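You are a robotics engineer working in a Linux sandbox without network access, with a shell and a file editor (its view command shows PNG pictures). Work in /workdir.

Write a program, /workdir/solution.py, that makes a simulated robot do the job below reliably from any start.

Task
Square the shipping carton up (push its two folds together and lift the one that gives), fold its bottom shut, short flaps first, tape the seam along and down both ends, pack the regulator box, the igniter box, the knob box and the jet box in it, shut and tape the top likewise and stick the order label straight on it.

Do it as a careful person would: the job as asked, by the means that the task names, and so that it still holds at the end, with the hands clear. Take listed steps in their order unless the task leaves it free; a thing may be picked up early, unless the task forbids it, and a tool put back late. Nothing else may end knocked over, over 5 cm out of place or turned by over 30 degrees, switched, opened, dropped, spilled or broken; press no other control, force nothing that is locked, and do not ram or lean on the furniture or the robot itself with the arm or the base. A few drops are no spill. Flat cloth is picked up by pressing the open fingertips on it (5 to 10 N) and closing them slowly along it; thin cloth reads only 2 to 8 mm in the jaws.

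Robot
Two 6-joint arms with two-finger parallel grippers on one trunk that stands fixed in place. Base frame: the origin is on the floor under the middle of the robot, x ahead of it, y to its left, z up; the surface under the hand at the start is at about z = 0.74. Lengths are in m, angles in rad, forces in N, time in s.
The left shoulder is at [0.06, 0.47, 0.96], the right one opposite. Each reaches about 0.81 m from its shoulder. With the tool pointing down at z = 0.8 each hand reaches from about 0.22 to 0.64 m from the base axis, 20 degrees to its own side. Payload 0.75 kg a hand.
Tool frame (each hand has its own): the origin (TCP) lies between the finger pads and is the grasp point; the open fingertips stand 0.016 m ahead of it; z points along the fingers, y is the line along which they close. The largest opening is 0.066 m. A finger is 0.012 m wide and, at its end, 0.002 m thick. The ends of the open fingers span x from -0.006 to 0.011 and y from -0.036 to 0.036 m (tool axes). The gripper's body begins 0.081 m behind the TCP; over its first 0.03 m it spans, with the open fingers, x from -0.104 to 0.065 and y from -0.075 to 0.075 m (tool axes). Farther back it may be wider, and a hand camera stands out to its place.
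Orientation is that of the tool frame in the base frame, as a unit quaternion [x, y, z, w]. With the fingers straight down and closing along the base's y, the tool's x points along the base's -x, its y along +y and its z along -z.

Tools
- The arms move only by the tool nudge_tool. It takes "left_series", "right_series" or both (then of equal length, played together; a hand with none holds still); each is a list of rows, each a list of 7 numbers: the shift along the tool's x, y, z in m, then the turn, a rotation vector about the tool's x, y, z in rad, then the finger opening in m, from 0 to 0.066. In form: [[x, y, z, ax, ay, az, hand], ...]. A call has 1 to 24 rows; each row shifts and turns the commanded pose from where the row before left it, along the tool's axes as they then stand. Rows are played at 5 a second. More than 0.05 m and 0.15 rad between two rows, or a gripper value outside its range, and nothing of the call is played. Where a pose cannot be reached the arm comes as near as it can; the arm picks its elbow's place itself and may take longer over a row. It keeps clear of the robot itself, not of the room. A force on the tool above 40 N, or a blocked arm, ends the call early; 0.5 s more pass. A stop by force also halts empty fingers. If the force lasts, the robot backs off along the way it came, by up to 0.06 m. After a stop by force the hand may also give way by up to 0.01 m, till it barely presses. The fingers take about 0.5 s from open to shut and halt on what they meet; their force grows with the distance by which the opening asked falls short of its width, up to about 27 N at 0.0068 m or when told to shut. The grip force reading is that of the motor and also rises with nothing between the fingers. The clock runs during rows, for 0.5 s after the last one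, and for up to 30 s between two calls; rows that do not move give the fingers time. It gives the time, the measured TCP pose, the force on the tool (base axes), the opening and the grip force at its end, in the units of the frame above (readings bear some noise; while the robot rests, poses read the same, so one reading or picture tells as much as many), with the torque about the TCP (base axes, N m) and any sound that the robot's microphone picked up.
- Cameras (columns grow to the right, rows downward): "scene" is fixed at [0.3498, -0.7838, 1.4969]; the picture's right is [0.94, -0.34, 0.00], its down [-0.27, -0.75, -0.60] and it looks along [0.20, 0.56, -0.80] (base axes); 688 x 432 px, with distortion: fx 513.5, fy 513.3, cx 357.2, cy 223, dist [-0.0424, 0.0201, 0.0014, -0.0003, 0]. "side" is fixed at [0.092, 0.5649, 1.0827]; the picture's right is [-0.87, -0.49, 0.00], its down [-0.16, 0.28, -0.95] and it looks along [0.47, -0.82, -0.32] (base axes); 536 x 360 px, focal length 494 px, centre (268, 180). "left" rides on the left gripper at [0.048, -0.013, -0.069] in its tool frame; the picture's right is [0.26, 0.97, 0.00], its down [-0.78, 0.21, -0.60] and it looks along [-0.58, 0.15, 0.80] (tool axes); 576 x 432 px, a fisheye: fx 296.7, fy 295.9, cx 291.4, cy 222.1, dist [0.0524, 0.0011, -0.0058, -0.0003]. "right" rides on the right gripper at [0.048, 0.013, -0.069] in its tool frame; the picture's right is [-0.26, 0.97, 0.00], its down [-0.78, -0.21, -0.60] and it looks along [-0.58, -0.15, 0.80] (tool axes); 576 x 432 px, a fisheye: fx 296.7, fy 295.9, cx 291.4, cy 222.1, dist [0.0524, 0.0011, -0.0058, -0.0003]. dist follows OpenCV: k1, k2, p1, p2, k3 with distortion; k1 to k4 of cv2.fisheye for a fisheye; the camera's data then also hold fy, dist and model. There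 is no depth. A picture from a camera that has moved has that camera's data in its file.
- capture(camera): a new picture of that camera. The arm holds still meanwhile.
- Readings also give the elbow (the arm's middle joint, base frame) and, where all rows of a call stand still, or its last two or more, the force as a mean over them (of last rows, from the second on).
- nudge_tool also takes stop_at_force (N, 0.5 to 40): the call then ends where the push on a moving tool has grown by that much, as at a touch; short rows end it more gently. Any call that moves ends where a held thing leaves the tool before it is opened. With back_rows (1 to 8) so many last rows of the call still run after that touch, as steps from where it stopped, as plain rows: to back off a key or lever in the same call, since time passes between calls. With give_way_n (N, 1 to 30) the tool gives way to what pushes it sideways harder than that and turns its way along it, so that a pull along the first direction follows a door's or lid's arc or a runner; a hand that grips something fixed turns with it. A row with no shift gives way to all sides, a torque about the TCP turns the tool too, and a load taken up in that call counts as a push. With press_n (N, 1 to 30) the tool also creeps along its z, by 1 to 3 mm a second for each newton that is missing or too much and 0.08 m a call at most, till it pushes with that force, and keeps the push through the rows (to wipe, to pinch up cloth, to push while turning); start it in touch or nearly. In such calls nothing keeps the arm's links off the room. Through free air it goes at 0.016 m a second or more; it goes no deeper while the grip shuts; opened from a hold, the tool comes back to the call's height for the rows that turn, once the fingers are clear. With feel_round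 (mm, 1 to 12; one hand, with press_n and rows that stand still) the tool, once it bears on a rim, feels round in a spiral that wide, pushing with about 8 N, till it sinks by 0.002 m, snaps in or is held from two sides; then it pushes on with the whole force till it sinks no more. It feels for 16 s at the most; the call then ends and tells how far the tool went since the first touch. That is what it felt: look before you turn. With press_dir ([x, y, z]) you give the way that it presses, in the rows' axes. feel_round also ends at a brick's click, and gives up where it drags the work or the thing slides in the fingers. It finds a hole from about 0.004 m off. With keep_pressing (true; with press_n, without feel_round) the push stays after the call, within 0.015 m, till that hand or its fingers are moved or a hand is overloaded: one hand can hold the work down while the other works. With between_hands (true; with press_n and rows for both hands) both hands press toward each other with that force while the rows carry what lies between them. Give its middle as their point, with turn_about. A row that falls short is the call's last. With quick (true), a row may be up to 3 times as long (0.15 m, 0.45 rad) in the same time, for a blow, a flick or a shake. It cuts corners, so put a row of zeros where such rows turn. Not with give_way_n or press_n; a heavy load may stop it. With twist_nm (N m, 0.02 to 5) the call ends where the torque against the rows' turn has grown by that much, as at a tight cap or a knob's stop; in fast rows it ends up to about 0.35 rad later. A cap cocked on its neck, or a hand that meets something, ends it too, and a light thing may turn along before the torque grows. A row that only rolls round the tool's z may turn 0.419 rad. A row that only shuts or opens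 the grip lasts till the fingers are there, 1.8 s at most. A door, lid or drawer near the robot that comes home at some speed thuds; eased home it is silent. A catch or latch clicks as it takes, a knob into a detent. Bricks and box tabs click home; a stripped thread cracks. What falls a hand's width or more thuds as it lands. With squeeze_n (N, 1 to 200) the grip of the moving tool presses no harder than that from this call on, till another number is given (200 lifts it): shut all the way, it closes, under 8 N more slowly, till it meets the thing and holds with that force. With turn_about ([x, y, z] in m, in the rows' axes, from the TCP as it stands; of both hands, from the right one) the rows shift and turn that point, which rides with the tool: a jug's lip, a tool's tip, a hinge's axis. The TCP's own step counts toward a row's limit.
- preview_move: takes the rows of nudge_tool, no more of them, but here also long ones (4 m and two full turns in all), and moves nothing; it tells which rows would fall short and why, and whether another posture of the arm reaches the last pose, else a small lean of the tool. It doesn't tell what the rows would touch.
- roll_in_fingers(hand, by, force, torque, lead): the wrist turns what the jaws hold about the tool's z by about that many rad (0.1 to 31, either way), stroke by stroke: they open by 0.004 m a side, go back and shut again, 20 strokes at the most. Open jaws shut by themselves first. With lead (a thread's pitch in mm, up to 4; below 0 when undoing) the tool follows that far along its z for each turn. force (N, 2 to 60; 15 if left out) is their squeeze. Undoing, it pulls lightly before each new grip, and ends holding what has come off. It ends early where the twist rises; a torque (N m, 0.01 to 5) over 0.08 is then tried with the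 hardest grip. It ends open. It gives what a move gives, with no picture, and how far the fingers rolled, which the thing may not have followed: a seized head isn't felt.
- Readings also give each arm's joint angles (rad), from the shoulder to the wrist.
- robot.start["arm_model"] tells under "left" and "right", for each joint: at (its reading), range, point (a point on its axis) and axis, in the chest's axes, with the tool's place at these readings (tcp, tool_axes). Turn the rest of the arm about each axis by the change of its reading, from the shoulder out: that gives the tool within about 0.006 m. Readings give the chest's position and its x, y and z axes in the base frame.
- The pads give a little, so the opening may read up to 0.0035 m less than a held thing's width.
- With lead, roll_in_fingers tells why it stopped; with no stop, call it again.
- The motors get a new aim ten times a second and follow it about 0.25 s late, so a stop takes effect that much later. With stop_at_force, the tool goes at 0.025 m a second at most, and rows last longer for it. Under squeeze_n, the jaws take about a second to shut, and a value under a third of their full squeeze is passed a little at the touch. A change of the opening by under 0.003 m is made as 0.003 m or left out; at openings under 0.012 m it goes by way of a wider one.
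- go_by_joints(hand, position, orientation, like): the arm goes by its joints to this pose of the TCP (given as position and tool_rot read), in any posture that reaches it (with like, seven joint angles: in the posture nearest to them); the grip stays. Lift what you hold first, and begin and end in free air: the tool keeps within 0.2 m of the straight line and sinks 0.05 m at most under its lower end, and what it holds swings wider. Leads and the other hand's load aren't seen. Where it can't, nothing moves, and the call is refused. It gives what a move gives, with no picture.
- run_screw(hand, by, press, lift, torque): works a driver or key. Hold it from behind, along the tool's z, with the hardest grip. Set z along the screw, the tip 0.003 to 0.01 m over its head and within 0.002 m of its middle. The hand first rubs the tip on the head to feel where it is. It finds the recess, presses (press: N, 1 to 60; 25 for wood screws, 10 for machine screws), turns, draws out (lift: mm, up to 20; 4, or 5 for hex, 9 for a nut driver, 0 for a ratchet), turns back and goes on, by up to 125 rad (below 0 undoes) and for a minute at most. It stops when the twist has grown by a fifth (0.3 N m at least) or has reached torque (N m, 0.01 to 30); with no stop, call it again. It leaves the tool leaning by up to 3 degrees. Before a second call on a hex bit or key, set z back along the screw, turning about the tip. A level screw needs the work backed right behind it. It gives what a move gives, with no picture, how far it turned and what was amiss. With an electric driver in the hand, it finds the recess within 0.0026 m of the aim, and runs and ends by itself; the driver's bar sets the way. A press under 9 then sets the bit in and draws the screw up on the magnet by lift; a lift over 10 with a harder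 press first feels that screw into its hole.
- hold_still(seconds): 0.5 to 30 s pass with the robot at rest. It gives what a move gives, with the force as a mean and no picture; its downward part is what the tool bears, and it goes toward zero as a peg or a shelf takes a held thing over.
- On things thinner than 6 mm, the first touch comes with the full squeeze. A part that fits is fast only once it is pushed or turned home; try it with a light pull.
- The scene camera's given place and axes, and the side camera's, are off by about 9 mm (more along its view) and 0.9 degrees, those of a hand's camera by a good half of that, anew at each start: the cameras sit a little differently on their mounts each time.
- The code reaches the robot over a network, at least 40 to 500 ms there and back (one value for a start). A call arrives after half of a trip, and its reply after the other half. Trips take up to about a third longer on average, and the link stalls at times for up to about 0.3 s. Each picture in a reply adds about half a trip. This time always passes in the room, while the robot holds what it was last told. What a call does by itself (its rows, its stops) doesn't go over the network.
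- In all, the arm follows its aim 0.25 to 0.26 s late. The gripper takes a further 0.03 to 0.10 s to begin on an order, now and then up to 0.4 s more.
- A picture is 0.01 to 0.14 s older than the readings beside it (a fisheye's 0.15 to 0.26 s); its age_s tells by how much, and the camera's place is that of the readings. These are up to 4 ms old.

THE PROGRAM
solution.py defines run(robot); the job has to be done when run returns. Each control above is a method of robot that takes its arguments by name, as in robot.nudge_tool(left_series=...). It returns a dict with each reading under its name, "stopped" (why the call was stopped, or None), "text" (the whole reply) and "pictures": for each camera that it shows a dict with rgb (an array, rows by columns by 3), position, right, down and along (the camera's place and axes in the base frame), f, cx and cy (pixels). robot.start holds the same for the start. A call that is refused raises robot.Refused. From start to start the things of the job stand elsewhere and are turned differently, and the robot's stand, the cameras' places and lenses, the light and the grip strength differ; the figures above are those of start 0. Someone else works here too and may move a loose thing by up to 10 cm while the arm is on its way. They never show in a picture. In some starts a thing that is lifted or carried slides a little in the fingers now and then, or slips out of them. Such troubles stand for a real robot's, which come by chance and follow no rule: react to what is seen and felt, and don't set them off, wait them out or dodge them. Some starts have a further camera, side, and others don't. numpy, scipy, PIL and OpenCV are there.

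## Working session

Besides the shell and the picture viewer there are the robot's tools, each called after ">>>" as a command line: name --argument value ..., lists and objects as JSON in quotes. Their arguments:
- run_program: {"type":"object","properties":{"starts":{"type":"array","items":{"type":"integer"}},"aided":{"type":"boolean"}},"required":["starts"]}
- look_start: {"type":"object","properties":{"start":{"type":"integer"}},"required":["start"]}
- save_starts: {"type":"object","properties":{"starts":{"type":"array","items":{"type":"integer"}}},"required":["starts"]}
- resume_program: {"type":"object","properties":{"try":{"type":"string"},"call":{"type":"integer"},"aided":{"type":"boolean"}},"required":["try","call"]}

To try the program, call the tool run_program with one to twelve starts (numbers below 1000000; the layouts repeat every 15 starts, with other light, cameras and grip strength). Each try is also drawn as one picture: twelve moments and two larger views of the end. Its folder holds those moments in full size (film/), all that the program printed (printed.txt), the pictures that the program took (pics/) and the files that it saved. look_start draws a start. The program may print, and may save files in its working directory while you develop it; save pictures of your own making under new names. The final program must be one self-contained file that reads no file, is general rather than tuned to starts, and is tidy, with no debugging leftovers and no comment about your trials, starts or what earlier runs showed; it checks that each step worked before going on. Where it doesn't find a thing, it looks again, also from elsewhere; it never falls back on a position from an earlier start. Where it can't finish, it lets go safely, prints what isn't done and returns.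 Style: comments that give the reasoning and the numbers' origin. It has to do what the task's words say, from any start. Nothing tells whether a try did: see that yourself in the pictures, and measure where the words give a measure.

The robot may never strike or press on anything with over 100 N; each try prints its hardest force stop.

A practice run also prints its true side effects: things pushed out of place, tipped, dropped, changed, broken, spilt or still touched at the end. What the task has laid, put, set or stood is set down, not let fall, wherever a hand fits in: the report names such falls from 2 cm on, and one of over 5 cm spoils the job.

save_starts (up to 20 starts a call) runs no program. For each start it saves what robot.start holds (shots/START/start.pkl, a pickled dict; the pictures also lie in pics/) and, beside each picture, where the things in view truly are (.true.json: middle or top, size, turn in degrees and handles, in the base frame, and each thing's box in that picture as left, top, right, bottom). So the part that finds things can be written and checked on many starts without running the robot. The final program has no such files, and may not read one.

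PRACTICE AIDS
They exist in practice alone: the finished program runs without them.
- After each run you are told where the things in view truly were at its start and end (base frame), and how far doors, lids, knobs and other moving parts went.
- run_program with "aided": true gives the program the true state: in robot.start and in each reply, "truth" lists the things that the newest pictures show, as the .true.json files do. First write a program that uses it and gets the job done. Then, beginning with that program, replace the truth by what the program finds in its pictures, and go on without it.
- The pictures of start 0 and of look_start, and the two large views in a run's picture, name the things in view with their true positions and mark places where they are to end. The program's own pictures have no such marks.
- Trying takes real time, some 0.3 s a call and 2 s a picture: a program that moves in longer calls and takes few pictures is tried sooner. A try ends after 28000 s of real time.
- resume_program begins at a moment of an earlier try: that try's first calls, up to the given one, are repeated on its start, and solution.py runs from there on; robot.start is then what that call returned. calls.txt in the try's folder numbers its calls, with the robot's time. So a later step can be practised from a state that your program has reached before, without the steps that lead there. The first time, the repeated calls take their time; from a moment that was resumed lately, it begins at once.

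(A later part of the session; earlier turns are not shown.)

```bash
cd /workdir && cat src/b_vision.py src/e_survey.py
```

```text
# ------------------------------------------------------------------ vision
# Only the hand cameras are used: they can be put wherever the view is good.
# Each thing is a model of known size whose outline is fitted to colour edges.

def soft(x):
    return 1 / (1 + np.exp(-np.clip(x, -30, 30)))


def tones(rgb):
    """Log ratios R/G and G/B, which shade leaves alone, and the log brightness."""
    c = np.log(rgb + 4)
    return np.stack([c[..., 0] - c[..., 1], c[..., 1] - c[..., 2], c.max(-1)], -1)


def sample(image, pixels):
    """Interpolated values at any array of pixel places; zero outside the picture."""
    flat = pixels.reshape(-1, 2).astype(np.float32)
    sheet = np.resize(flat, (len(flat) // 1000 + 1, 1000, 2))
    values = cv2.remap(image, sheet, None, cv2.INTER_LINEAR).reshape(-1, *image.shape[2:])
    return values[:len(flat)].reshape(*pixels.shape[:-1], *image.shape[2:])


def grid(xs, ys, z):
    return np.stack(np.broadcast_arrays(np.asarray(xs)[:, None], np.asarray(ys)[None, :], z), -1)


# Colours as log ratios (R/G, G/B) less those of the table top, which takes out the
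# light and the camera's cast, each with the distance it may stray off that hue.
COLOURS = {"card": (0.18, 0.16, 0.07), "tape": (0.40, 0.50, 0.10), "paper": (-0.05, -0.18, 0.07),
           "blue": (-0.22, -0.50, 0.12), "red": (0.65, 0.07, 0.13), "green": (-0.36, 0.09, 0.12),
           "yellow": (0.12, 0.58, 0.10)}


class Shot:
    """A picture from a hand's fisheye camera, with the joint angles it was taken at."""

    def __init__(self, arm, picture):
        self.arm, self.q = arm, arm.q.copy()
        self.focal = np.array([picture["f"], picture["fy"]])
        self.centre = np.array([picture["cx"], picture["cy"]])
        self.dist = picture["dist"]
        U, _, V = np.linalg.svd(np.column_stack([picture[k] for k in ("right", "down", "along")]))
        p, R = forward(arm.side, self.q)
        self.mount = R.T @ (picture["position"] - p), R.T @ U @ V
        self.slack = np.zeros(3)
        self.rgb = cv2.GaussianBlur(picture["rgb"].astype(np.float32), (0, 0), 0.8)
        tone = tones(cv2.GaussianBlur(self.rgb, (0, 0), 0.8))
        self.tone = tone - self.table_tone(tone).astype(np.float32)
        # The robot is nearly black: less than 0.4 of the table's brightness.
        self.lit = soft((self.tone[..., 2] + 0.9) / 0.08)
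        self.maps = {}

    def table_tone(self, tone):
        """Tone of the table top, the brightest yellowish surface in the working area."""
        seen = sample(tone, self.pixels(grid(np.arange(0.31, 0.62, 0.005), np.arange(-0.6, 0.25, 0.005), TABLE)))
        seen = seen[seen[..., 2] > 3.5]
        known = self.arm.table_tone
        if known is not None:
            seen = seen[np.linalg.norm(seen[:, :2] - known[:2], axis=1) < 0.1]
            if len(seen) < 300:
                return np.append(known[:2], np.percentile(tone[..., 2], 95))
        if not len(seen):
            raise Trouble("the table is not in view")
        green = seen[:, 2] - np.maximum(seen[:, 0], 0)
        found = np.median(seen[green >= np.percentile(green, 85 if known is None else 50)], axis=0)
        if known is None:
            self.arm.table_tone = found
        return found

    def camera(self):
        """True place and axes of the camera, by the arm's calibration."""
        p, R = forward(self.arm.side, self.q + self.arm.offset)
        error = self.arm.mount_error
        return p + R @ (self.mount[0] + error[3:]), rot(self.slack) @ R @ rot(error[:3]) @ self.mount[1]

    def bent(self, angle):
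        k, a = self.dist, np.minimum(angle**2, 2.2)
        return angle * (1 + a * (k[0] + a * (k[1] + a * (k[2] + a * k[3]))))

    def pixels(self, points):
        p, R = self.camera()
        v = (points - p) @ R
        r = np.hypot(v[..., 0], v[..., 1]) + 1e-12
        return v[..., :2] * (self.bent(np.arctan2(r, v[..., 2])) / r)[..., None] * self.focal + self.centre

    def rays(self, pixels):
        m = (pixels - self.centre) / self.focal
        r = np.linalg.norm(m, axis=-1, keepdims=True) + 1e-12
        angles = np.linspace(0, 1.6, 200)
        a = np.interp(r, self.bent(angles), angles)
        return np.concatenate([m / r * np.sin(a), np.cos(a)], -1) @ self.camera()[1].T

    def colour(self, name):
        """For each pixel, how surely (0 to 1) it has this colour."""
        if name not in self.maps:
            a, b, bright = np.moveaxis(self.tone, -1, 0)
            if name == "table":
                like = soft((0.07 - np.hypot(a, b)) / 0.012) * soft((bright + 0.7) / 0.08)
            else:
                ca, cb, stray = COLOURS[name]
                size = np.hypot(ca, cb)
                along, off = (a * ca + b * cb) / size**2, np.abs(a * cb - b * ca) / size
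                floor = -0.45 if name == "paper" else -1.3
                like = (soft((along - 0.5) / 0.1) * soft((stray * (1 + 0.5 * np.maximum(along, 0)) - off) / 0.015)
                        * soft((bright - floor) / 0.08))
            self.maps[name] = like.astype(np.float32)
        return self.maps[name]

    def share(self, name, points):
        """Of those points that the robot does not hide: the share with this colour, and their count."""
        pixels = self.pixels(points)
        seen = sample(self.lit, pixels) > 0.5
        return (sample(self.colour(name), pixels)[seen] > 0.5).mean() if seen.any() else 0.0, seen.sum()

    def outline(self, thing, pose=None):
        """Which of a thing's edge points lie on its outline here, their pixels and outward normals."""
        rim = self.pixels(thing.rim(pose))
        mask = np.zeros(self.lit.shape, np.uint8)
        for face in np.round(np.clip(rim, -2000, 2000) * 8).astype(np.int32):
            cv2.fillPoly(mask, [face.reshape(-1, 2)], 255, shift=3)
        along = np.gradient(rim, axis=2)
        normal = (along / (np.linalg.norm(along, axis=-1, keepdims=True) + 1e-9))[..., ::-1] * [1, -1]
        ahead, behind = sample(mask, rim + 2 * normal) > 127, sample(mask, rim - 2 * normal) > 127
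        good = (ahead != behind) & (rim > 4).all(-1) & (rim < np.array(mask.shape[::-1]) - 5).all(-1)
        good[:, :, [0, -1]] = False
        index, rim = np.flatnonzero(good), rim.reshape(-1, 2)
        index = index[np.unique(np.round(rim[index] / 4), axis=0, return_index=True)[1]]
        return index, rim[index], np.where(ahead[..., None], -normal, normal).reshape(-1, 2)[index]

    def straddle(self, thing, width, pose=None):
        """Points (2, n, 3) that lie 'width' inside and outside a thing's outline; 60 pairs at the most."""
        index, pixels, normals = self.outline(thing, pose)
        thin = slice(None, None, len(index) // 60 + 1)
        points = thing.rim(pose).reshape(-1, 3)[index[thin]]
        out = self.rays(pixels[thin] + normals[thin]) - self.rays(pixels[thin])
        out *= width / np.linalg.norm(out, axis=1, keepdims=True)
        return np.array([points - out, points + out])

    def contrast(self, thing, pairs):
        """For sets of such points: the share of pairs with the thing's colour inside and another outside."""
        if pairs.shape[2] < 8:
            return np.zeros(len(pairs))
        pixels, own = self.pixels(pairs), self.colour(thing.colour)
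        other = (1 - own) * (1 if thing.colour == "paper" else self.lit)
        return (sample(own, pixels[:, 0]) * sample(other, pixels[:, 1])).sum(1) / max(pairs.shape[2], 30)

    def edges(self, thing, pixels, normals, reach):
        """Along each normal: the offset in pixels at which the thing's colour ends, and how clearly."""
        steps, rows = np.arange(-reach - 5, reach + 6), np.arange(len(pixels))
        line = pixels[:, None] + normals[:, None] * steps[:, None]
        own, rgb = sample(self.colour(thing.colour), line), sample(self.rgb, line)

        def mean(values, first, last):
            return np.mean([values[:, 5 + d:6 + d + 2 * reach] for d in range(first, last + 1)], axis=0)

        jump = mean(rgb, -3, -2) - mean(rgb, 2, 3)
        size = np.linalg.norm(jump, axis=-1)
        score = mean(own, -4, -2) * (1 - mean(own, 2, 5)) * size / (size + 10) * (1 - 0.3 * (steps[5:-5] / reach)**2)
        if thing.colour != "paper":  # An edge against black is a finger, except on the black label feeder.
            score *= mean(sample(self.lit, line), 3, 5)
        best = score.argmax(1)
        profile = np.einsum("nkc,nc->nk", rgb[rows[:, None], best[:, None] + np.arange(1, 10)], jump[rows, best])
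        slope = np.maximum(-np.diff(profile), 0)**3 + 1e-9
        return steps[5 + best] + slope @ (np.arange(8) - 3.5) / slope.sum(1), score[rows, best]


class Thing:
    """A model made of flat faces. Its pose is x, y, a heading in degrees and any further shape values."""

    def __init__(self, name, colour, shape, pose, z=TABLE, detail=12, bulk=np.zeros((0, 4, 3))):
        self.name, self.colour, self.shape, self.z, self.detail = name, colour, shape, z, detail
        self.pose, self.bulk = np.array(pose, float), bulk   # bulk: parts of other colours

    @property
    def centre(self):
        return level(self.pose, self.z)

    @property
    def axes(self):
        return turn(Z, self.pose[2])

    def faces(self, pose=None):
        pose = self.pose if pose is None else pose
        return self.shape(*pose[3:]) @ turn(Z, pose[2]).T + level(pose, self.z)

    def solid(self):
        return np.concatenate([self.faces(), self.bulk @ self.axes.T + self.centre])

    def rim(self, pose=None):
        faces, s = self.faces(pose), np.linspace(0, 1, self.detail)[:, None]
        return faces[:, :, None] * (1 - s) + np.roll(faces, -1, 1)[:, :, None] * s


def seek(shots, thing, span, swing, step):
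    """Try poses within 'span' and 'swing' of the present one and keep the one with the best contrast."""
    radius = np.linalg.norm(thing.shape(*thing.pose[3:])[..., :2], axis=-1).max()
    shifts = np.arange(-round(span / step), round(span / step) + 1) * step
    shifts = grid(shifts, shifts, 0).reshape(-1, 1, 1, 3)
    best, start = (0, thing.pose), thing.pose
    for angle in np.linspace(-swing, swing, 2 * int(np.ceil(np.radians(swing) * radius / step)) + 1):
        pose = start + np.eye(len(start))[2] * angle
        score = sum(shot.contrast(thing, shot.straddle(thing, 0.8 * step, pose) + shifts) for shot in shots)
        if score.max() > best[0]:
            best = score.max(), pose + np.pad(shifts[score.argmax(), 0, 0, :2], (0, len(pose) - 2))
    thing.pose = best[1]
    return best[0]


def align(shot, things):
    """Turn a camera whose arm is not yet calibrated (it may be 7 degrees off) onto the known things."""
    place, axes = shot.camera()
    tilts = np.radians(np.arange(-7, 7.1))
    turns = np.array(list(product(tilts, tilts, tilts[1::2]))) @ axes.T
    matrices = Rotation.from_rotvec(turns).as_matrix()[:, None]
    score = sum(shot.contrast(t, place + (shot.straddle(t, 0.016 * np.linalg.norm(t.centre - place)) - place) @ matrices)
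                for t in things)
    if np.max(score) > 0.3:
        shot.slack[:] = turns[score.argmax()]
    return np.max(score) > 0.3


def adjust(pairs, unknowns, reaches=(8, 4, 3)):
    """Move the unknowns until each thing's outline lies on the edges in its shots.

    pairs: (shot, thing). unknowns: (array to change in place, its likely value, its spread).
    Returns for each pair the count of points that fit and the count that the robot does not hide."""
    slots = [(array, i, np.broadcast_to(likely, array.shape)[i], np.broadcast_to(spread, array.shape)[i])
             for array, likely, spread in unknowns for i in range(len(array))]
    for reach in reaches:
        rows, misfit, tally = [np.eye(len(slots))], [[(a[i] - likely) / spread for a, i, likely, spread in slots]], []
        for shot, thing in pairs:
            index, pixels, normals = shot.outline(thing)
            if len(index) < 8:
                tally.append((0, 0))
                continue
            offset, clear = shot.edges(thing, pixels, normals, reach)
            fits = (clear > 0.2) & (np.abs(offset) < 2)
            tally.append((fits.sum(), (fits | (sample(shot.lit, pixels - 3 * normals) > 0.5)).sum()))
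            # Errors of neighbouring points go together, so each counts as good to 3 pixels only.
            weight = np.sqrt(clear * (clear > 0.2) / (1 + (3 * offset / reach)**2)) / 3
            slopes = np.zeros((len(index), len(slots)))
            for j, (array, i, _, spread) in enumerate(slots):
                if any(array is a for a in (thing.pose, shot.slack, shot.arm.offset, shot.arm.mount_error)):
                    array[i] += 1e-3 * spread
                    slopes[:, j] = ((shot.pixels(thing.rim().reshape(-1, 3)[index]) - pixels) * normals).sum(1) / 1e-3
                    array[i] -= 1e-3 * spread
            rows.append(slopes * weight[:, None])
            misfit.append(-offset * weight)
        change = np.linalg.lstsq(np.vstack(rows), -np.concatenate(misfit), rcond=None)[0]
        for (array, i, _, spread), d in zip(slots, change):
            array[i] += d * spread
    return np.array(tally)


def loose(thing):
    """A thing's pose as an unknown for adjust(), hardly tied to its present value."""
    return thing.pose, thing.pose.copy(), [0.03, 0.03, 15, 4, 6, 6, 6, 6][:len(thing.pose)]


def refine(shots, thing, reaches=(8, 4, 3)):
    """Fit a thing's pose. Returns the share of its visible outline that fits, and how many points do."""
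    fits, shown = adjust([(shot, thing) for shot in shots], [loose(thing)], reaches).sum(0)
    return fits / max(shown, 1), fits


def find(shots, thing, zone, swing):
    """Look for a thing anywhere in a zone (x from, to, y from, to): where its colour is densest,
    the outline is tried. Returns what refine() gives for the best place."""
    faces = thing.shape(*thing.pose[3:])
    low, high = faces.min((0, 1)), faces.max((0, 1))
    size, middle, start = (high - low)[:2].min(), (low + high) / 2, thing.pose.copy()
    points = grid(np.arange(*zone[:2], 0.005), np.arange(*zone[2:], 0.005), thing.z + middle[2])
    votes = sum(sample(shot.colour(thing.colour), shot.pixels(points)) for shot in shots)
    votes = cv2.GaussianBlur(votes, (0, 0), 0.35 * size / 0.005, borderType=cv2.BORDER_CONSTANT)
    best = (0, 0), start
    for _ in range(3):
        peak = points.reshape(-1, 3)[votes.argmax()]
        if votes.max() < 0.08 or best[0][0] > 0.7:
            break
        votes[np.linalg.norm(points - peak, axis=-1) < 0.6 * size] = 0
        thing.pose = np.append((peak - turn(Z, start[2]) @ middle)[:2], start[2:])
        step = np.clip(size / 16, 0.004, 0.012)
        seek(shots, thing, 5 * step, swing, step)
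        best = max(best, (refine(shots, thing, (12, 8, 4, 3) if step > 0.006 else (6, 4, 3)), thing.pose.copy()), key=lambda b: b[0][0] * b[0][1])
    thing.pose = best[1]
    return best[0]


def calibrate(shots, things, slack):
    """Fit the arms' joint offsets, their cameras' mounts and the things' poses to all shots at once.

    The spreads are the robot's stated errors. Each shot may turn by 'slack' (rad) on its own account."""
    arms = list(dict.fromkeys(shot.arm for shot in shots))
    unknowns = ([(arm.offset, 0, np.radians([0.7, 0.5, 0.5, 2.5, 2.5, 2.5])) for arm in arms]
                + [(arm.mount_error, 0, [0.008] * 3 + [0.0035] * 3) for arm in arms]
                + [(shot.slack, 0, slack) for shot in shots if slack] + [loose(thing) for thing in things])
    return adjust(list(product(shots, things)), unknowns, (10, 6) if slack > 0.005 else (5, 3)).reshape(len(shots), -1, 2)


# ------------------------------------------------------- finding the things

# Places of the camera, what it looks at and the hand's roll. They cover the table and
# differ much in the wrist's three angles, whose offsets could not be told apart otherwise.
VIEWS = {"right": [((0.36, -0.30, 1.18), (0.46, -0.24), -70), ((0.44, -0.50, 1.15), (0.53, -0.55), 0),
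                   ((0.50, -0.60, 1.06), (0.47, -0.40), -110), ((0.28, -0.55, 1.04), (0.50, -0.42), 40),
                   ((0.48, -0.34, 1.10), (0.45, -0.26), 110), ((0.36, -0.10, 1.08), (0.45, -0.25), 160),
                   ((0.38, -0.12, 1.08), (0.45, 0.04), 0)],
         "left": [((0.36, 0.20, 1.16), (0.47, 0.13), 40), ((0.50, 0.34, 1.06), (0.46, 0.12), 100),
                  ((0.28, 0.32, 1.04), (0.47, 0.13), -30), ((0.48, 0.20, 1.10), (0.45, 0.10), -110),
                  ((0.34, 0.04, 1.08), (0.45, 0.12), -160), ((0.35, 0.04, 1.10), (0.45, -0.16), 20),
                  ((0.48, 0.12, 1.05), (0.45, -0.10), 70)]}
BOX_ZONE = (0.24, 0.72, -0.2, 0.45)


def wanted():
    """The things of the job, each with the zone to search and how far its heading may differ."""
    return [(flat_carton(), (0.25, 0.8, -0.6, 0.1), 40),
            *[(Box(name), BOX_ZONE, 90) for name in BOXES],
            (Thing("label", "paper", label_shape, [0, 0, 0], LABEL_Z, bulk=FEEDER), (0.42, 0.78, -0.08, 0.42), 40),
            (Thing("tape gun", "red", lambda: GUN_RED, [0, 0, 15], TABLE + GUN_HALF, bulk=GUN_BULK), (0.3, 0.8, -0.85, -0.3), 60)]


def convincing(fit):
    """Labels on the boxes and shadows spoil up to a third of a true outline."""
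    return fit[0] > 0.6 and fit[1] > 25


def survey(rig):
    """Look over the table with both hands, find the things and calibrate the arms on them."""
    shots, missing = [], wanted()
    rig.rest(rig.left)
    for shift in (np.zeros(3), np.array([0.04, 0.06, 0.04]), np.array([0, -0.08, 0.04])):
        for arm in (rig.right, rig.left):
            for eye, target, roll in VIEWS[arm.side]:
                shot, known = rig.view(arm, eye + shift, level(target + shift[:2], TABLE), roll), list(rig.things.values())
                if known and align(shot, known):
                    shots.append(shot)
                    calibrate(shots, known, 0.01)
                for entry in list(missing):
                    if convincing(find([shot], *entry)):
                        rig.things[entry[0].name] = entry[0]
                        missing.remove(entry)
                if rig.things and not known:
                    shots.append(shot)
            rig.rest(arm)
        if not rig.things:
            continue
        for slack in (0.01, 0.003, 0.001):
            calibrate(shots, list(rig.things.values()), slack)
        for shot in shots:
            shot.slack[:] = 0
        tally = calibrate(shots, list(rig.things.values()), 0)
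        log("survey", [np.degrees(a.offset).round(1) for a in rig.arms], (tally[..., 0].sum(1) / np.maximum(tally[..., 1].sum(1), 1)).round(1), tally.sum(0).tolist())  #D
        # What fits badly in most shots was mistaken, or has been moved meanwhile.
        for thing, (fits, shown) in zip(list(rig.things.values()), tally.sum(0)):
            if fits < 0.5 * shown:
                missing += [entry for entry in wanted() if entry[0].name == rig.things.pop(thing.name, thing).name]
        for entry in list(missing):
            if convincing(find(shots[-14:], *entry)):
                rig.things[entry[0].name] = entry[0]
                missing.remove(entry)
        if not missing:
            rig.front, rig.edge = table_edges(shots)
            log('edges', rig.front, rig.edge)  #D
            return
    raise Trouble("not found: " + ", ".join(entry[0].name for entry in missing))


def table_edges(shots):
    """Where the table's colour ends toward the robot and toward the neighbouring bench."""
    def end(points):
        seen = sum(sample(shot.lit, shot.pixels(points)) for shot in shots)
        table = sum(sample(shot.colour("table"), shot.pixels(points)) for shot in shots)
        return points[0, np.cumsum(np.percentile(table / (seen + 0.1), 80, axis=0) - 0.4).argmax()]
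    return (end(grid(np.arange(0.34, 0.18, -0.004), np.arange(-0.5, 0.22, 0.01), TABLE).swapaxes(0, 1))[0],
            end(grid(np.arange(0.32, 0.7, 0.01), np.arange(0.2, 0.55, 0.004), TABLE))[1])


def locate(shots, thing):
    """Bring a thing's pose up to date. It may have been moved by 10 cm. False if it is not seen."""
    start = thing.pose.copy()
    best = refine(shots, thing, (12, 8, 4, 3)), thing.pose.copy()
    if best[0][0] < 0.8:
        thing.pose = start.copy()
        x, y = start[:2] + thing.faces().mean((0, 1))[:2] - thing.centre[:2]
        fit = find(shots, thing, (x - 0.14, x + 0.14, y - 0.14, y + 0.14), 90 if isinstance(thing, Box) else 40)
        best = max(best, (fit, thing.pose), key=lambda b: b[0][0] * b[0][1])
    thing.pose = best[1] if convincing(best[0]) else start
    log("   locate", thing.name, np.round(best[0], 2), thing.pose, "moved", (thing.pose - start)[:3] * [1000, 1000, 1])  #D
    return convincing(best[0])


def sight(rig, arm, thing):
    """Look at a thing from above, and from other sides if it is not seen from there."""
    middle, shots = thing.faces().mean((0, 1)), []
    for back, aside, height, roll in ((0.07, 0, 0.3, 0), (0.05, 0.1, 0.36, 90), (0.1, -0.12, 0.34, -90), (0, 0, 0.4, 170)):
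        toward = unit(level(SHOULDER[arm.side] - middle))
        shots.append(rig.view(arm, middle + toward * back + left_of(toward) * aside + Z * height, middle, roll))
        if locate(shots[-1:], thing) or len(shots) > 1 and locate(shots, thing):
            return shots[-1]
    raise Trouble(f"the {thing.name} is not to be seen")


def examine(rig, carton, angles=None):
    """Look at the opened carton from both sides and bring its pose up to date. 'angles' are guesses of its walls' angle."""
    middle = carton.faces().mean((0, 1))
    shots = [rig.view(arm, middle + [-0.1, 0.24 * arm.sign, 0.27], middle) for arm in rig.arms]
    start = carton.pose.copy()
    for angle in angles or start[3:4]:
        carton.pose = start.copy()
        carton.pose[3] = angle
        if locate(shots, carton):
            rig.state("truth")  #D
            return shots
    raise Trouble("the carton is not as it should be")
```

```bash
cd /workdir && cat src/f_erect.py src/g_flaps.py
```

```text
# ------------------------------------------------------ erecting the carton
# The joints give by about 1 mm for each newton, so a hand presses by aiming beyond what it touches.

PIVOT = np.array([0.405, -0.12, 0])   # where the carton is stood up and turned: clear of the feeder
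COURSE = 140                          # the seam's heading at which both arms reach all round


def stop_pose(place, lean, tilt, gap):
    """The left hand as a stop behind the left fold. Its lower fingertip stands on the table,
    the upper one keeps the fold from riding up. 'lean' brings the wrist toward the robot."""
    u = heading(place[2])
    R = frame((left_of(u) * sin(lean) - Z * cos(lean)) * cos(tilt) + u * sin(tilt), -u)
    return tipped(level(place, TABLE - 0.003) - u * (HALF_LONG + 0.004) - left_of(u) * 0.02, R, gap + 0.002, -u)


def lifter_pose(place, angle, squeeze):
    """The right fingertips against the right fold, which swings up about the end of the lower wall."""
    u = heading(place[2])
    fold = level(place, TABLE - 0.004) + u * HALF_LONG + (u * cos(angle) + Z * sin(angle)) * 2 * HALF_SHORT
    return tipped(fold - u * squeeze - left_of(u) * 0.02, frame(-Z * cos(5) - u * sin(5), -u))


def raising_ways(place, angle):
    """Ways to take the lying tube by its upper near flap and swing it onto its far end, as options for choose()."""
    u = heading(place[2])
    v, w, origin = left_of(u), u * cos(angle) + Z * sin(angle), level(place, TABLE + 0.002)
    middle, grip = origin + w * 0.084, origin + w * 0.168 - v * 0.118
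    corners = np.array([origin + v * 0.136, origin - v * 0.136, origin + v * 0.136 + w * 0.168]) - middle
    for pitch, yaw in product((22, 32), (25, 35, 15, 45, 55)):
        R, poses = frame(v * cos(yaw) - u * sin(yaw), Z, u), []
        for tip in range(0, 91, 10):
            M = turn(-u, tip)
            centre = level(middle + (PIVOT - middle) * tip / 90, TABLE - (corners @ M[2]).min() + 0.03 * sin(2 * tip))
            poses.append((centre + M @ (grip - middle) + Z * 0.002 * cos(2 * tip), turn(-u, max(pitch, tip)) @ R))
        poses = [offset(poses[0], Z * 0.08, 0.05), offset(poses[0], back=0.05)] + poses
        # With its wrist much nearer to the shoulder, the arm would meet itself.
        if np.linalg.norm(offset(poses[1], back=HAND)[0] - SHOULDER["right"]) > 0.15:
            yield pitch / 50 + abs(yaw - 25) / 100, poses, poses


def squaring_lean(rig, place):
    """The left hand's lean for squaring the carton at a place, or None if the hands cannot work there."""
    others = np.concatenate([ROOM[1:], rig.things["label"].solid(), rig.things["tape gun"].solid()])
    rim = np.pad(flat_carton(place).rim()[..., ::4, :].reshape(-1, 3), ((0, 0), (0, 1)))
    lift = [lifter_pose(place, 2, -0.015)] + [lifter_pose(place, a, 0) for a in (30, 60, 90, 118)]
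    for lean in (0, -12, 12):
        stop = [stop_pose(place, lean, 30, OPEN), stop_pose(place, lean, 52, 0)]
        balls = np.vstack([hand_balls(stop[0], OPEN), hand_balls(stop[1], 0), hand_balls(lift[0], 0), rim])
        if (place[0] > rig.front + 0.06 and clearance(balls, others) > 0.008
                and rig.left.reaches(through([offset(stop[0], Z * 0.06)] + stop, 0.05, 0.15)) and rig.right.postures(lift)
                and any(rig.right.postures(through(way, 0.05, 0.2)) for _, way, _ in raising_ways(place, 45))):
            return lean
    return None


def squaring_place(rig):
    """Where the carton lies, if it can be squared there; else the nearest place that leaves room for a miss."""
    now = rig.things["carton"].pose
    places = np.array(list(product(np.arange(0.37, 0.5, 0.015), np.arange(-0.25, 0, 0.015), (now[2], -76, -84, -92))))
    misses = np.vstack([np.zeros(3), np.diag([0.008, 0.008, 2]), -np.diag([0.008, 0.008, 2])])
    if squaring_lean(rig, now) is not None:
        return now
    for place in sorted(places, key=lambda p: np.linalg.norm((p - now) * [1, 1, 0.003])):
        if all(squaring_lean(rig, place + miss) is not None for miss in misses):
            return place
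    raise Trouble("there is no room to square the carton")


def drag(rig, carton, point, goal):
    """Slide and turn the carton to a goal under the right hand's open fingertips, pressed on it at a point."""
    arm, options, M = rig.right, [], turn(Z, goal[2] - carton.pose[2])
    for lean, course in product((0, 15, 30), range(0, 360, 45)):
        start = tipped(point - Z * 0.012, frame(heading(course) * sin(lean) - Z * cos(lean), heading(course + 90)))
        end = level(goal) + M @ (start[0] - level(carton.pose)), M @ start[1]
        poses = [offset(start, Z * 0.06), start, end, offset(end, Z * 0.06)]
        options.append((lean / 30, poses, poses))
    poses = rig.approach(arm, options, OPEN)
    rig.follow({arm: through(poses, 0.008, 0.03)}, [arm])
    carton.pose[:3] = goal


def square_up(rig):
    """Push the folds together and lift the right one, which gives, well past the square: card springs back."""
    left, right = rig.arms
    carton = rig.things["carton"]
    for _ in range(4):
        sight(rig, right, carton)
        lean = squaring_lean(rig, carton.pose)
        log("squaring at", carton.pose, lean)  #D
        if lean is not None:
            break
        drag(rig, carton, carton.faces().mean((0, 1)), squaring_place(rig))
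    else:
        raise Trouble("the carton cannot be slid within reach")
    place, u = carton.pose, carton.axes[:, 0]
    starts = {left: offset(stop_pose(place, lean, 30, OPEN), -u * 0.016), right: lifter_pose(place, 2, -0.015)}
    for arm, gap in ((left, OPEN), (right, 0)):
        rig.approach(arm, [(0, [offset(starts[arm], Z * 0.06), starts[arm]], None)], gap)
    rig.go({arm: offset(pose, Z * 0.014) for arm, pose in starts.items()}, exact=True)
    rig.go(starts, 0.004, touching=rig.arms)
    rig.go({left: stop_pose(place, lean, 30, OPEN), right: lifter_pose(place, 2, 0)}, 0.004, touching=rig.arms)
    rig.go({right: lifter_pose(place, 2, 0.026)}, 0.004, touching=[right])
    # The arc starts from where the fold has really come to. The fingers lift it by friction,
    # with 22 N at first; once it has begun to give, a light push does.
    slack = u * ((right.pose[0] - lifter_pose(place, 2, 0)[0]) @ u)
    log("slack", slack @ u)  #D

    def swing(angles, squeeze):
        rig.follow({right: [offset(lifter_pose(place, a, squeeze(a)), slack) for a in angles]}, [right])
        rig.state(angles[-1])  #D

    swing(range(3, 25), lambda a: np.interp(a, (8, 24), (0.028, 0.012)))
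    for gap, tilt in zip(np.linspace(0.055, 0, 6), np.linspace(33, 52, 6)):   # The stop makes way for the rising wall.
        left.grip = gap
        rig.go({left: stop_pose(place, lean, tilt, gap)}, 0.003, touching=[left])
    swing(range(26, 119, 2), lambda a: 0.008)
    rig.call("hold_still", seconds=3)
    swing(range(116, 40, -3), lambda a: -0.004)
    rig.shift({right: u * 0.04 + Z * 0.08, left: Z * 0.1 - u * 0.08})
    rig.things["carton"] = Thing("carton", "card", lying, [*place, 48], detail=20)


def stand_up(rig):
    """Stand the tube on its far end. Its bottom flaps, which lay toward the robot, then point up."""
    arm, carton = rig.right, rig.things["carton"]
    examine(rig, carton, (48, 38, 58, 28, 68))
    poses = rig.approach(arm, raising_ways(carton.pose, carton.pose[3]), 0.05)
    rig.go({arm: poses[1]}, exact=True)
    rig.go({arm: poses[2]}, 0.01, exact=True)
    rig.jaws({arm: 0.015})
    arm.grip, arm.load = 0, []
    rig.follow({arm: through(poses[2:], 0.012, 0.05)}, [arm])
    rig.state()  #D
    rig.release(arm, 0.03)
    rig.go({arm: offset(arm.aim, back=0.07)})
    rig.things["carton"] = Carton(False, PIVOT, carton.pose[2] + 180, 80)
    examine(rig, rig.things["carton"], (80, 70, 90, 60))


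def station(rig):
    """Where the carton is worked on: as far to the left as the feeder allows, for the sake of the
    left arm's reach, and with the seam's near end over the table, since the tape gun presses there."""
    x = max(0.39, rig.front + 0.105)
    for y in np.arange(-0.035 + (x - 0.39) / 2, -0.1, -0.004):
        rim = Carton(False, (x, y), COURSE).rim().reshape(-1, 3)
        if clearance(np.pad(rim, ((0, 0), (0, 1))), rig.things["label"].solid()) > 0.012:
            break
    return np.array([x, y, 0])


def carry(rig):
    """Take the carton by its near long flap, turn it and set it down at the station."""
    arm, carton, goal, options = rig.right, rig.things["carton"], station(rig), []
    for lean, side in product((0, 15, 30, 45), (1, -1)):
        grip = carton.at(0, -0.087, 0.059), frame(carton.t * sin(lean) - Z * cos(lean), carton.v * side)
        poses = [offset(grip, Z * 0.02, 0.06), grip]
        for centre, course, up in ((carton.pose, carton.pose[2], 0.015), (PIVOT, COURSE, 0.015),
                                   (goal, COURSE, 0.015), (goal, COURSE, -0.002)):
            M = turn(Z, course - carton.pose[2])
            poses.append((level(centre, up) + M @ (grip[0] - level(carton.pose)), M @ grip[1]))
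        options.append((lean / 100, poses, poses))
    poses = rig.approach(arm, options, 0.05)
    rig.go({arm: poses[1]}, 0.01, exact=True)
    rig.grasp(arm, "carton", 0.001, 0.006)
    rig.follow({arm: through(poses[1:-1], 0.01, 0.06)})
    rig.go({arm: poses[-1]}, 0.005, touching=[arm])
    rig.release(arm, 0.04)
    rig.go({arm: offset(arm.aim, Z * 0.02, 0.06)})
    carton.pose[:3] = *goal[:2], COURSE
    examine(rig, carton, (carton.pose[3], 80, 70))


def turn_over(rig):
    """Clamp two opposite upright edges in the open jaws and roll the carton over about that diagonal."""
    carton = rig.things["carton"]
    corner, inward = carton.t * 0.124 + carton.v * 0.089, -unit(carton.t + carton.v)
    start, middle, end = level(carton.pose, 0.85), np.array([0.41, -0.06, 0.965]), level(PIVOT, 0.83)
    # Middle of the grip, roll, the hands' pitch and how far they stand off; they press 11 mm beyond the edges.
    keys = [(start + Z * 0.1, 0, 25, 0.06), (start, 0, 25, 0.03), (start, 0, 25, -0.011), (start + Z * 0.02, 0, 25, -0.011),
            (middle, 0, 0, -0.011), (middle, 90, 0, -0.011), (middle, 180, 0, -0.011), (end + Z * 0.04, 180, -25, -0.011),
            (end, 180, -25, -0.011), (end, 180, -25, 0.03), (end + Z * 0.09, 180, -25, 0.07)]
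    counts = 5, 8, 5, 10, 15, 15, 12, 8, 4, 4

    def pose(arm, way, centre, roll, pitch, off):
        M, n = turn(unit(corner), roll * way), inward * arm.sign
        R = M @ frame(n * cos(pitch) - Z * sin(pitch), left_of(n), -Z)
        # A square edge sinks half the opening deep between the fingers.
        return offset(tipped(centre + M @ (corner * arm.sign - n * off), R), back=-OPEN / 2 / cos(pitch))

    for way in (-1, 1):
        legs = {arm: [[pose(arm, way, *[x + (y - x) * s for x, y in zip(a, b)]) for s in np.linspace(0, 1, count + 1)]
                      for a, b, count in zip(keys, keys[1:], counts)] for arm in rig.arms}
        if all(arm.postures(sum(legs[arm], [])) for arm in rig.arms):
            break
    for arm in rig.arms:
        rig.approach(arm, [(0, sum(legs[arm], []), None)], OPEN)
    rig.go({arm: legs[arm][0][-1] for arm in rig.arms}, exact=True)
    for i in range(1, len(counts)):
        rig.follow({arm: legs[arm][i][1:] for arm in rig.arms}, rig.arms if i < 9 else ())
        rig.state(i)  #D
    rig.things["carton"] = Carton(True, end, bearing(turn(unit(corner), 180) @ carton.t))
    examine(rig, rig.things["carton"])


# ------------------------------------------------------------ folding flaps
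# A flap bent to an angle comes back to about 0.7 of it less 19 degrees. The empty carton slides
# at a touch, so opposite flaps are always folded together, the left hand taking those at +t and +v.

def short_flap_pose(carton, arm, angle, radius, roll, across=0.0):
    """The hand with its outer fingertip behind its short flap, 'radius' from the hinge."""
    out = carton.t * arm.sign
    point = carton.at(0.119 * arm.sign, across * arm.sign, -0.005) + (Z * cos(angle) - out * sin(angle)) * radius
    return arm.eased(tipped(point, frame(-out * sin(roll) - Z * cos(roll), out, carton.v), arm.grip, out))


def long_flap_axes(carton, arm, roll, lean=45):
    """The hands lean apart along the seam, and by 'roll' away from it."""
    out, side = carton.v * arm.sign, carton.t * arm.sign
    return frame(-out * sin(roll) - (Z * cos(lean) + side * sin(lean)) * cos(roll), out, -side)


def long_flap_pose(carton, arm, angle, radius=0.066, roll=10, lean=45):
    """The hand with its outer fingertip behind its long flap."""
    out = carton.v * arm.sign
    point = carton.at(0.025 * arm.sign, 0.087 * arm.sign, -0.002) + (Z * cos(angle) - out * sin(angle)) * radius
    return arm.eased(tipped(point, long_flap_axes(carton, arm, roll, lean), arm.grip, out))


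def sweep(rig, pose, first, last):
    """Lead both hands through pose(arm, angle) from one angle to another."""
    angles = np.linspace(first, last, int(abs(last - first) / 4) + 2)
    rig.follow({arm: [pose(arm, angle) for angle in angles] for arm in rig.arms}, rig.arms)
    rig.state(last)  #D


def hover(rig, pose, angles, gap):
    """Bring both hands down to the first of their poses, in postures that reach them all."""
    for arm in rig.arms:
        arm.grip = gap
        poses = [pose(arm, angle) for angle in angles]
        rig.approach(arm, [(0, [arm.eased(offset(poses[0], Z * 0.06))] + poses, None)], gap)
    rig.go({arm: pose(arm, angles[0]) for arm in rig.arms}, exact=True)


def fold_short_flaps(rig, last):
    """Fold both short flaps to an angle. Going down between the long flaps they square the tube;
    where it is askew, they are pushed nearer to its sharp corners, which helps."""
    carton = rig.things["carton"]

    def pose(arm, angle):
        return short_flap_pose(carton, arm, angle, np.interp(angle, (90, 120), (0.066, 0.04)),
                               np.interp(angle, (80, 125), (30, 15)), (carton.pose[3] - 90) * 0.001)

    hover(rig, pose, range(-12, last, 11), 0.04)
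    sweep(rig, pose, -10, 50)
    sweep(rig, pose, 50, last)
    sweep(rig, pose, last, 45)
    rig.go({arm: arm.eased(offset(arm.aim, Z * 0.05)) for arm in rig.arms})
    carton.pose[3:] = 90, 0, 0.7 * last - 19, 0, 0.7 * last - 19


def crease_short_flaps(rig):
    """Pinch the short flaps back against the inside of their walls. They then stay down by themselves."""
    carton = rig.things["carton"]

    def pose(arm, depth):
        out = carton.t * arm.sign
        point = carton.at(0.132 * arm.sign, -0.015, -0.005 - depth)
        return arm.eased(tipped(point, frame(-out * sin(5) - Z * cos(5), out, carton.v), arm.grip, out))

    hover(rig, pose, (-0.045, 0.035), 0.064)
    for gap, depth in ((0.064, 0.035), (0.045, 0.035), (0.03, 0.035), (0.02, 0.035), (0.014, 0.035), (0.064, 0.035), (0.064, -0.09)):
        rig.left.grip = rig.right.grip = gap
        rig.go({arm: pose(arm, depth) for arm in rig.arms}, 0.002 if gap < 0.064 else 0.006, rig.arms)
        rig.state(gap)  #D
    carton.pose[[5, 7]] = 87


def splay_long_flaps(rig):
    """Bend the long flaps outward, to make room for the hand that packs."""
    carton = rig.things["carton"]

    def pose(arm, angle):
        return long_flap_pose(carton, arm, angle, 0.062, 0, 25)

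    hover(rig, pose, range(14, -60, -12), 0)
    sweep(rig, pose, 14, -58)
    sweep(rig, pose, -58, -5)
    rig.shift({arm: Z * 0.08 for arm in rig.arms})
    carton.pose[[4, 6]] = -22


def fold_long_flaps(rig):
    """Fold the long flaps over the short ones, and leave the left hand holding both down."""
    carton, (left, right) = rig.things["carton"], rig.arms

    def pose(arm, angle):
        return long_flap_pose(carton, arm, angle, np.interp(angle, (40, 90), (0.066, 0.053)))

    def straddle(arm, across, up, roll):
        point = carton.at(0.07 * arm.sign, across * arm.sign, up)
        return arm.eased(tipped(point, long_flap_axes(carton, arm, roll), OPEN, -carton.v * arm.sign))

    if carton.upright:
        # The goods leave no room to crease the short flaps. So each hand straddles its long flap, presses its
        # short flap down with the inner finger, and tips the long flap over it with the outer one.
        keys = (0.075, 0.075, 0), (0.036, 0.06, 0), (0.036, -0.014, 0), (0.024, -0.012, -22)
        hover(rig, lambda arm, i: straddle(arm, *keys[i]) if i < 4 else pose(arm, i), (0, 1, 2, 3, 40, 70, 98), OPEN)
        for key in keys[1:]:
            rig.go({arm: straddle(arm, *key) for arm in rig.arms}, 0.006, rig.arms)
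            rig.state(key)  #D
        rig.go({arm: pose(arm, 40) for arm in rig.arms}, 0.006, rig.arms)
        rig.state(40)  #D
        left.grip = right.grip = 0.04
    else:
        hover(rig, pose, range(-12, 99, 11), 0.04)
        sweep(rig, pose, -8, 40)
    sweep(rig, pose, 40, 98)
    left.grip = OPEN
    for roll in (10, 0):
        rig.go({left: long_flap_pose(carton, left, 98, 0.053, roll)}, 0.004, [left])
    rig.go({right: offset(right.aim, Z * 0.03, 0.08)})
    rig.go({left: tipped(carton.at(-0.045, 0, -0.016), long_flap_axes(carton, left, 0, 50))}, 0.008, [left])
    rig.state()  #D
    carton.pose[4:] = 90
```

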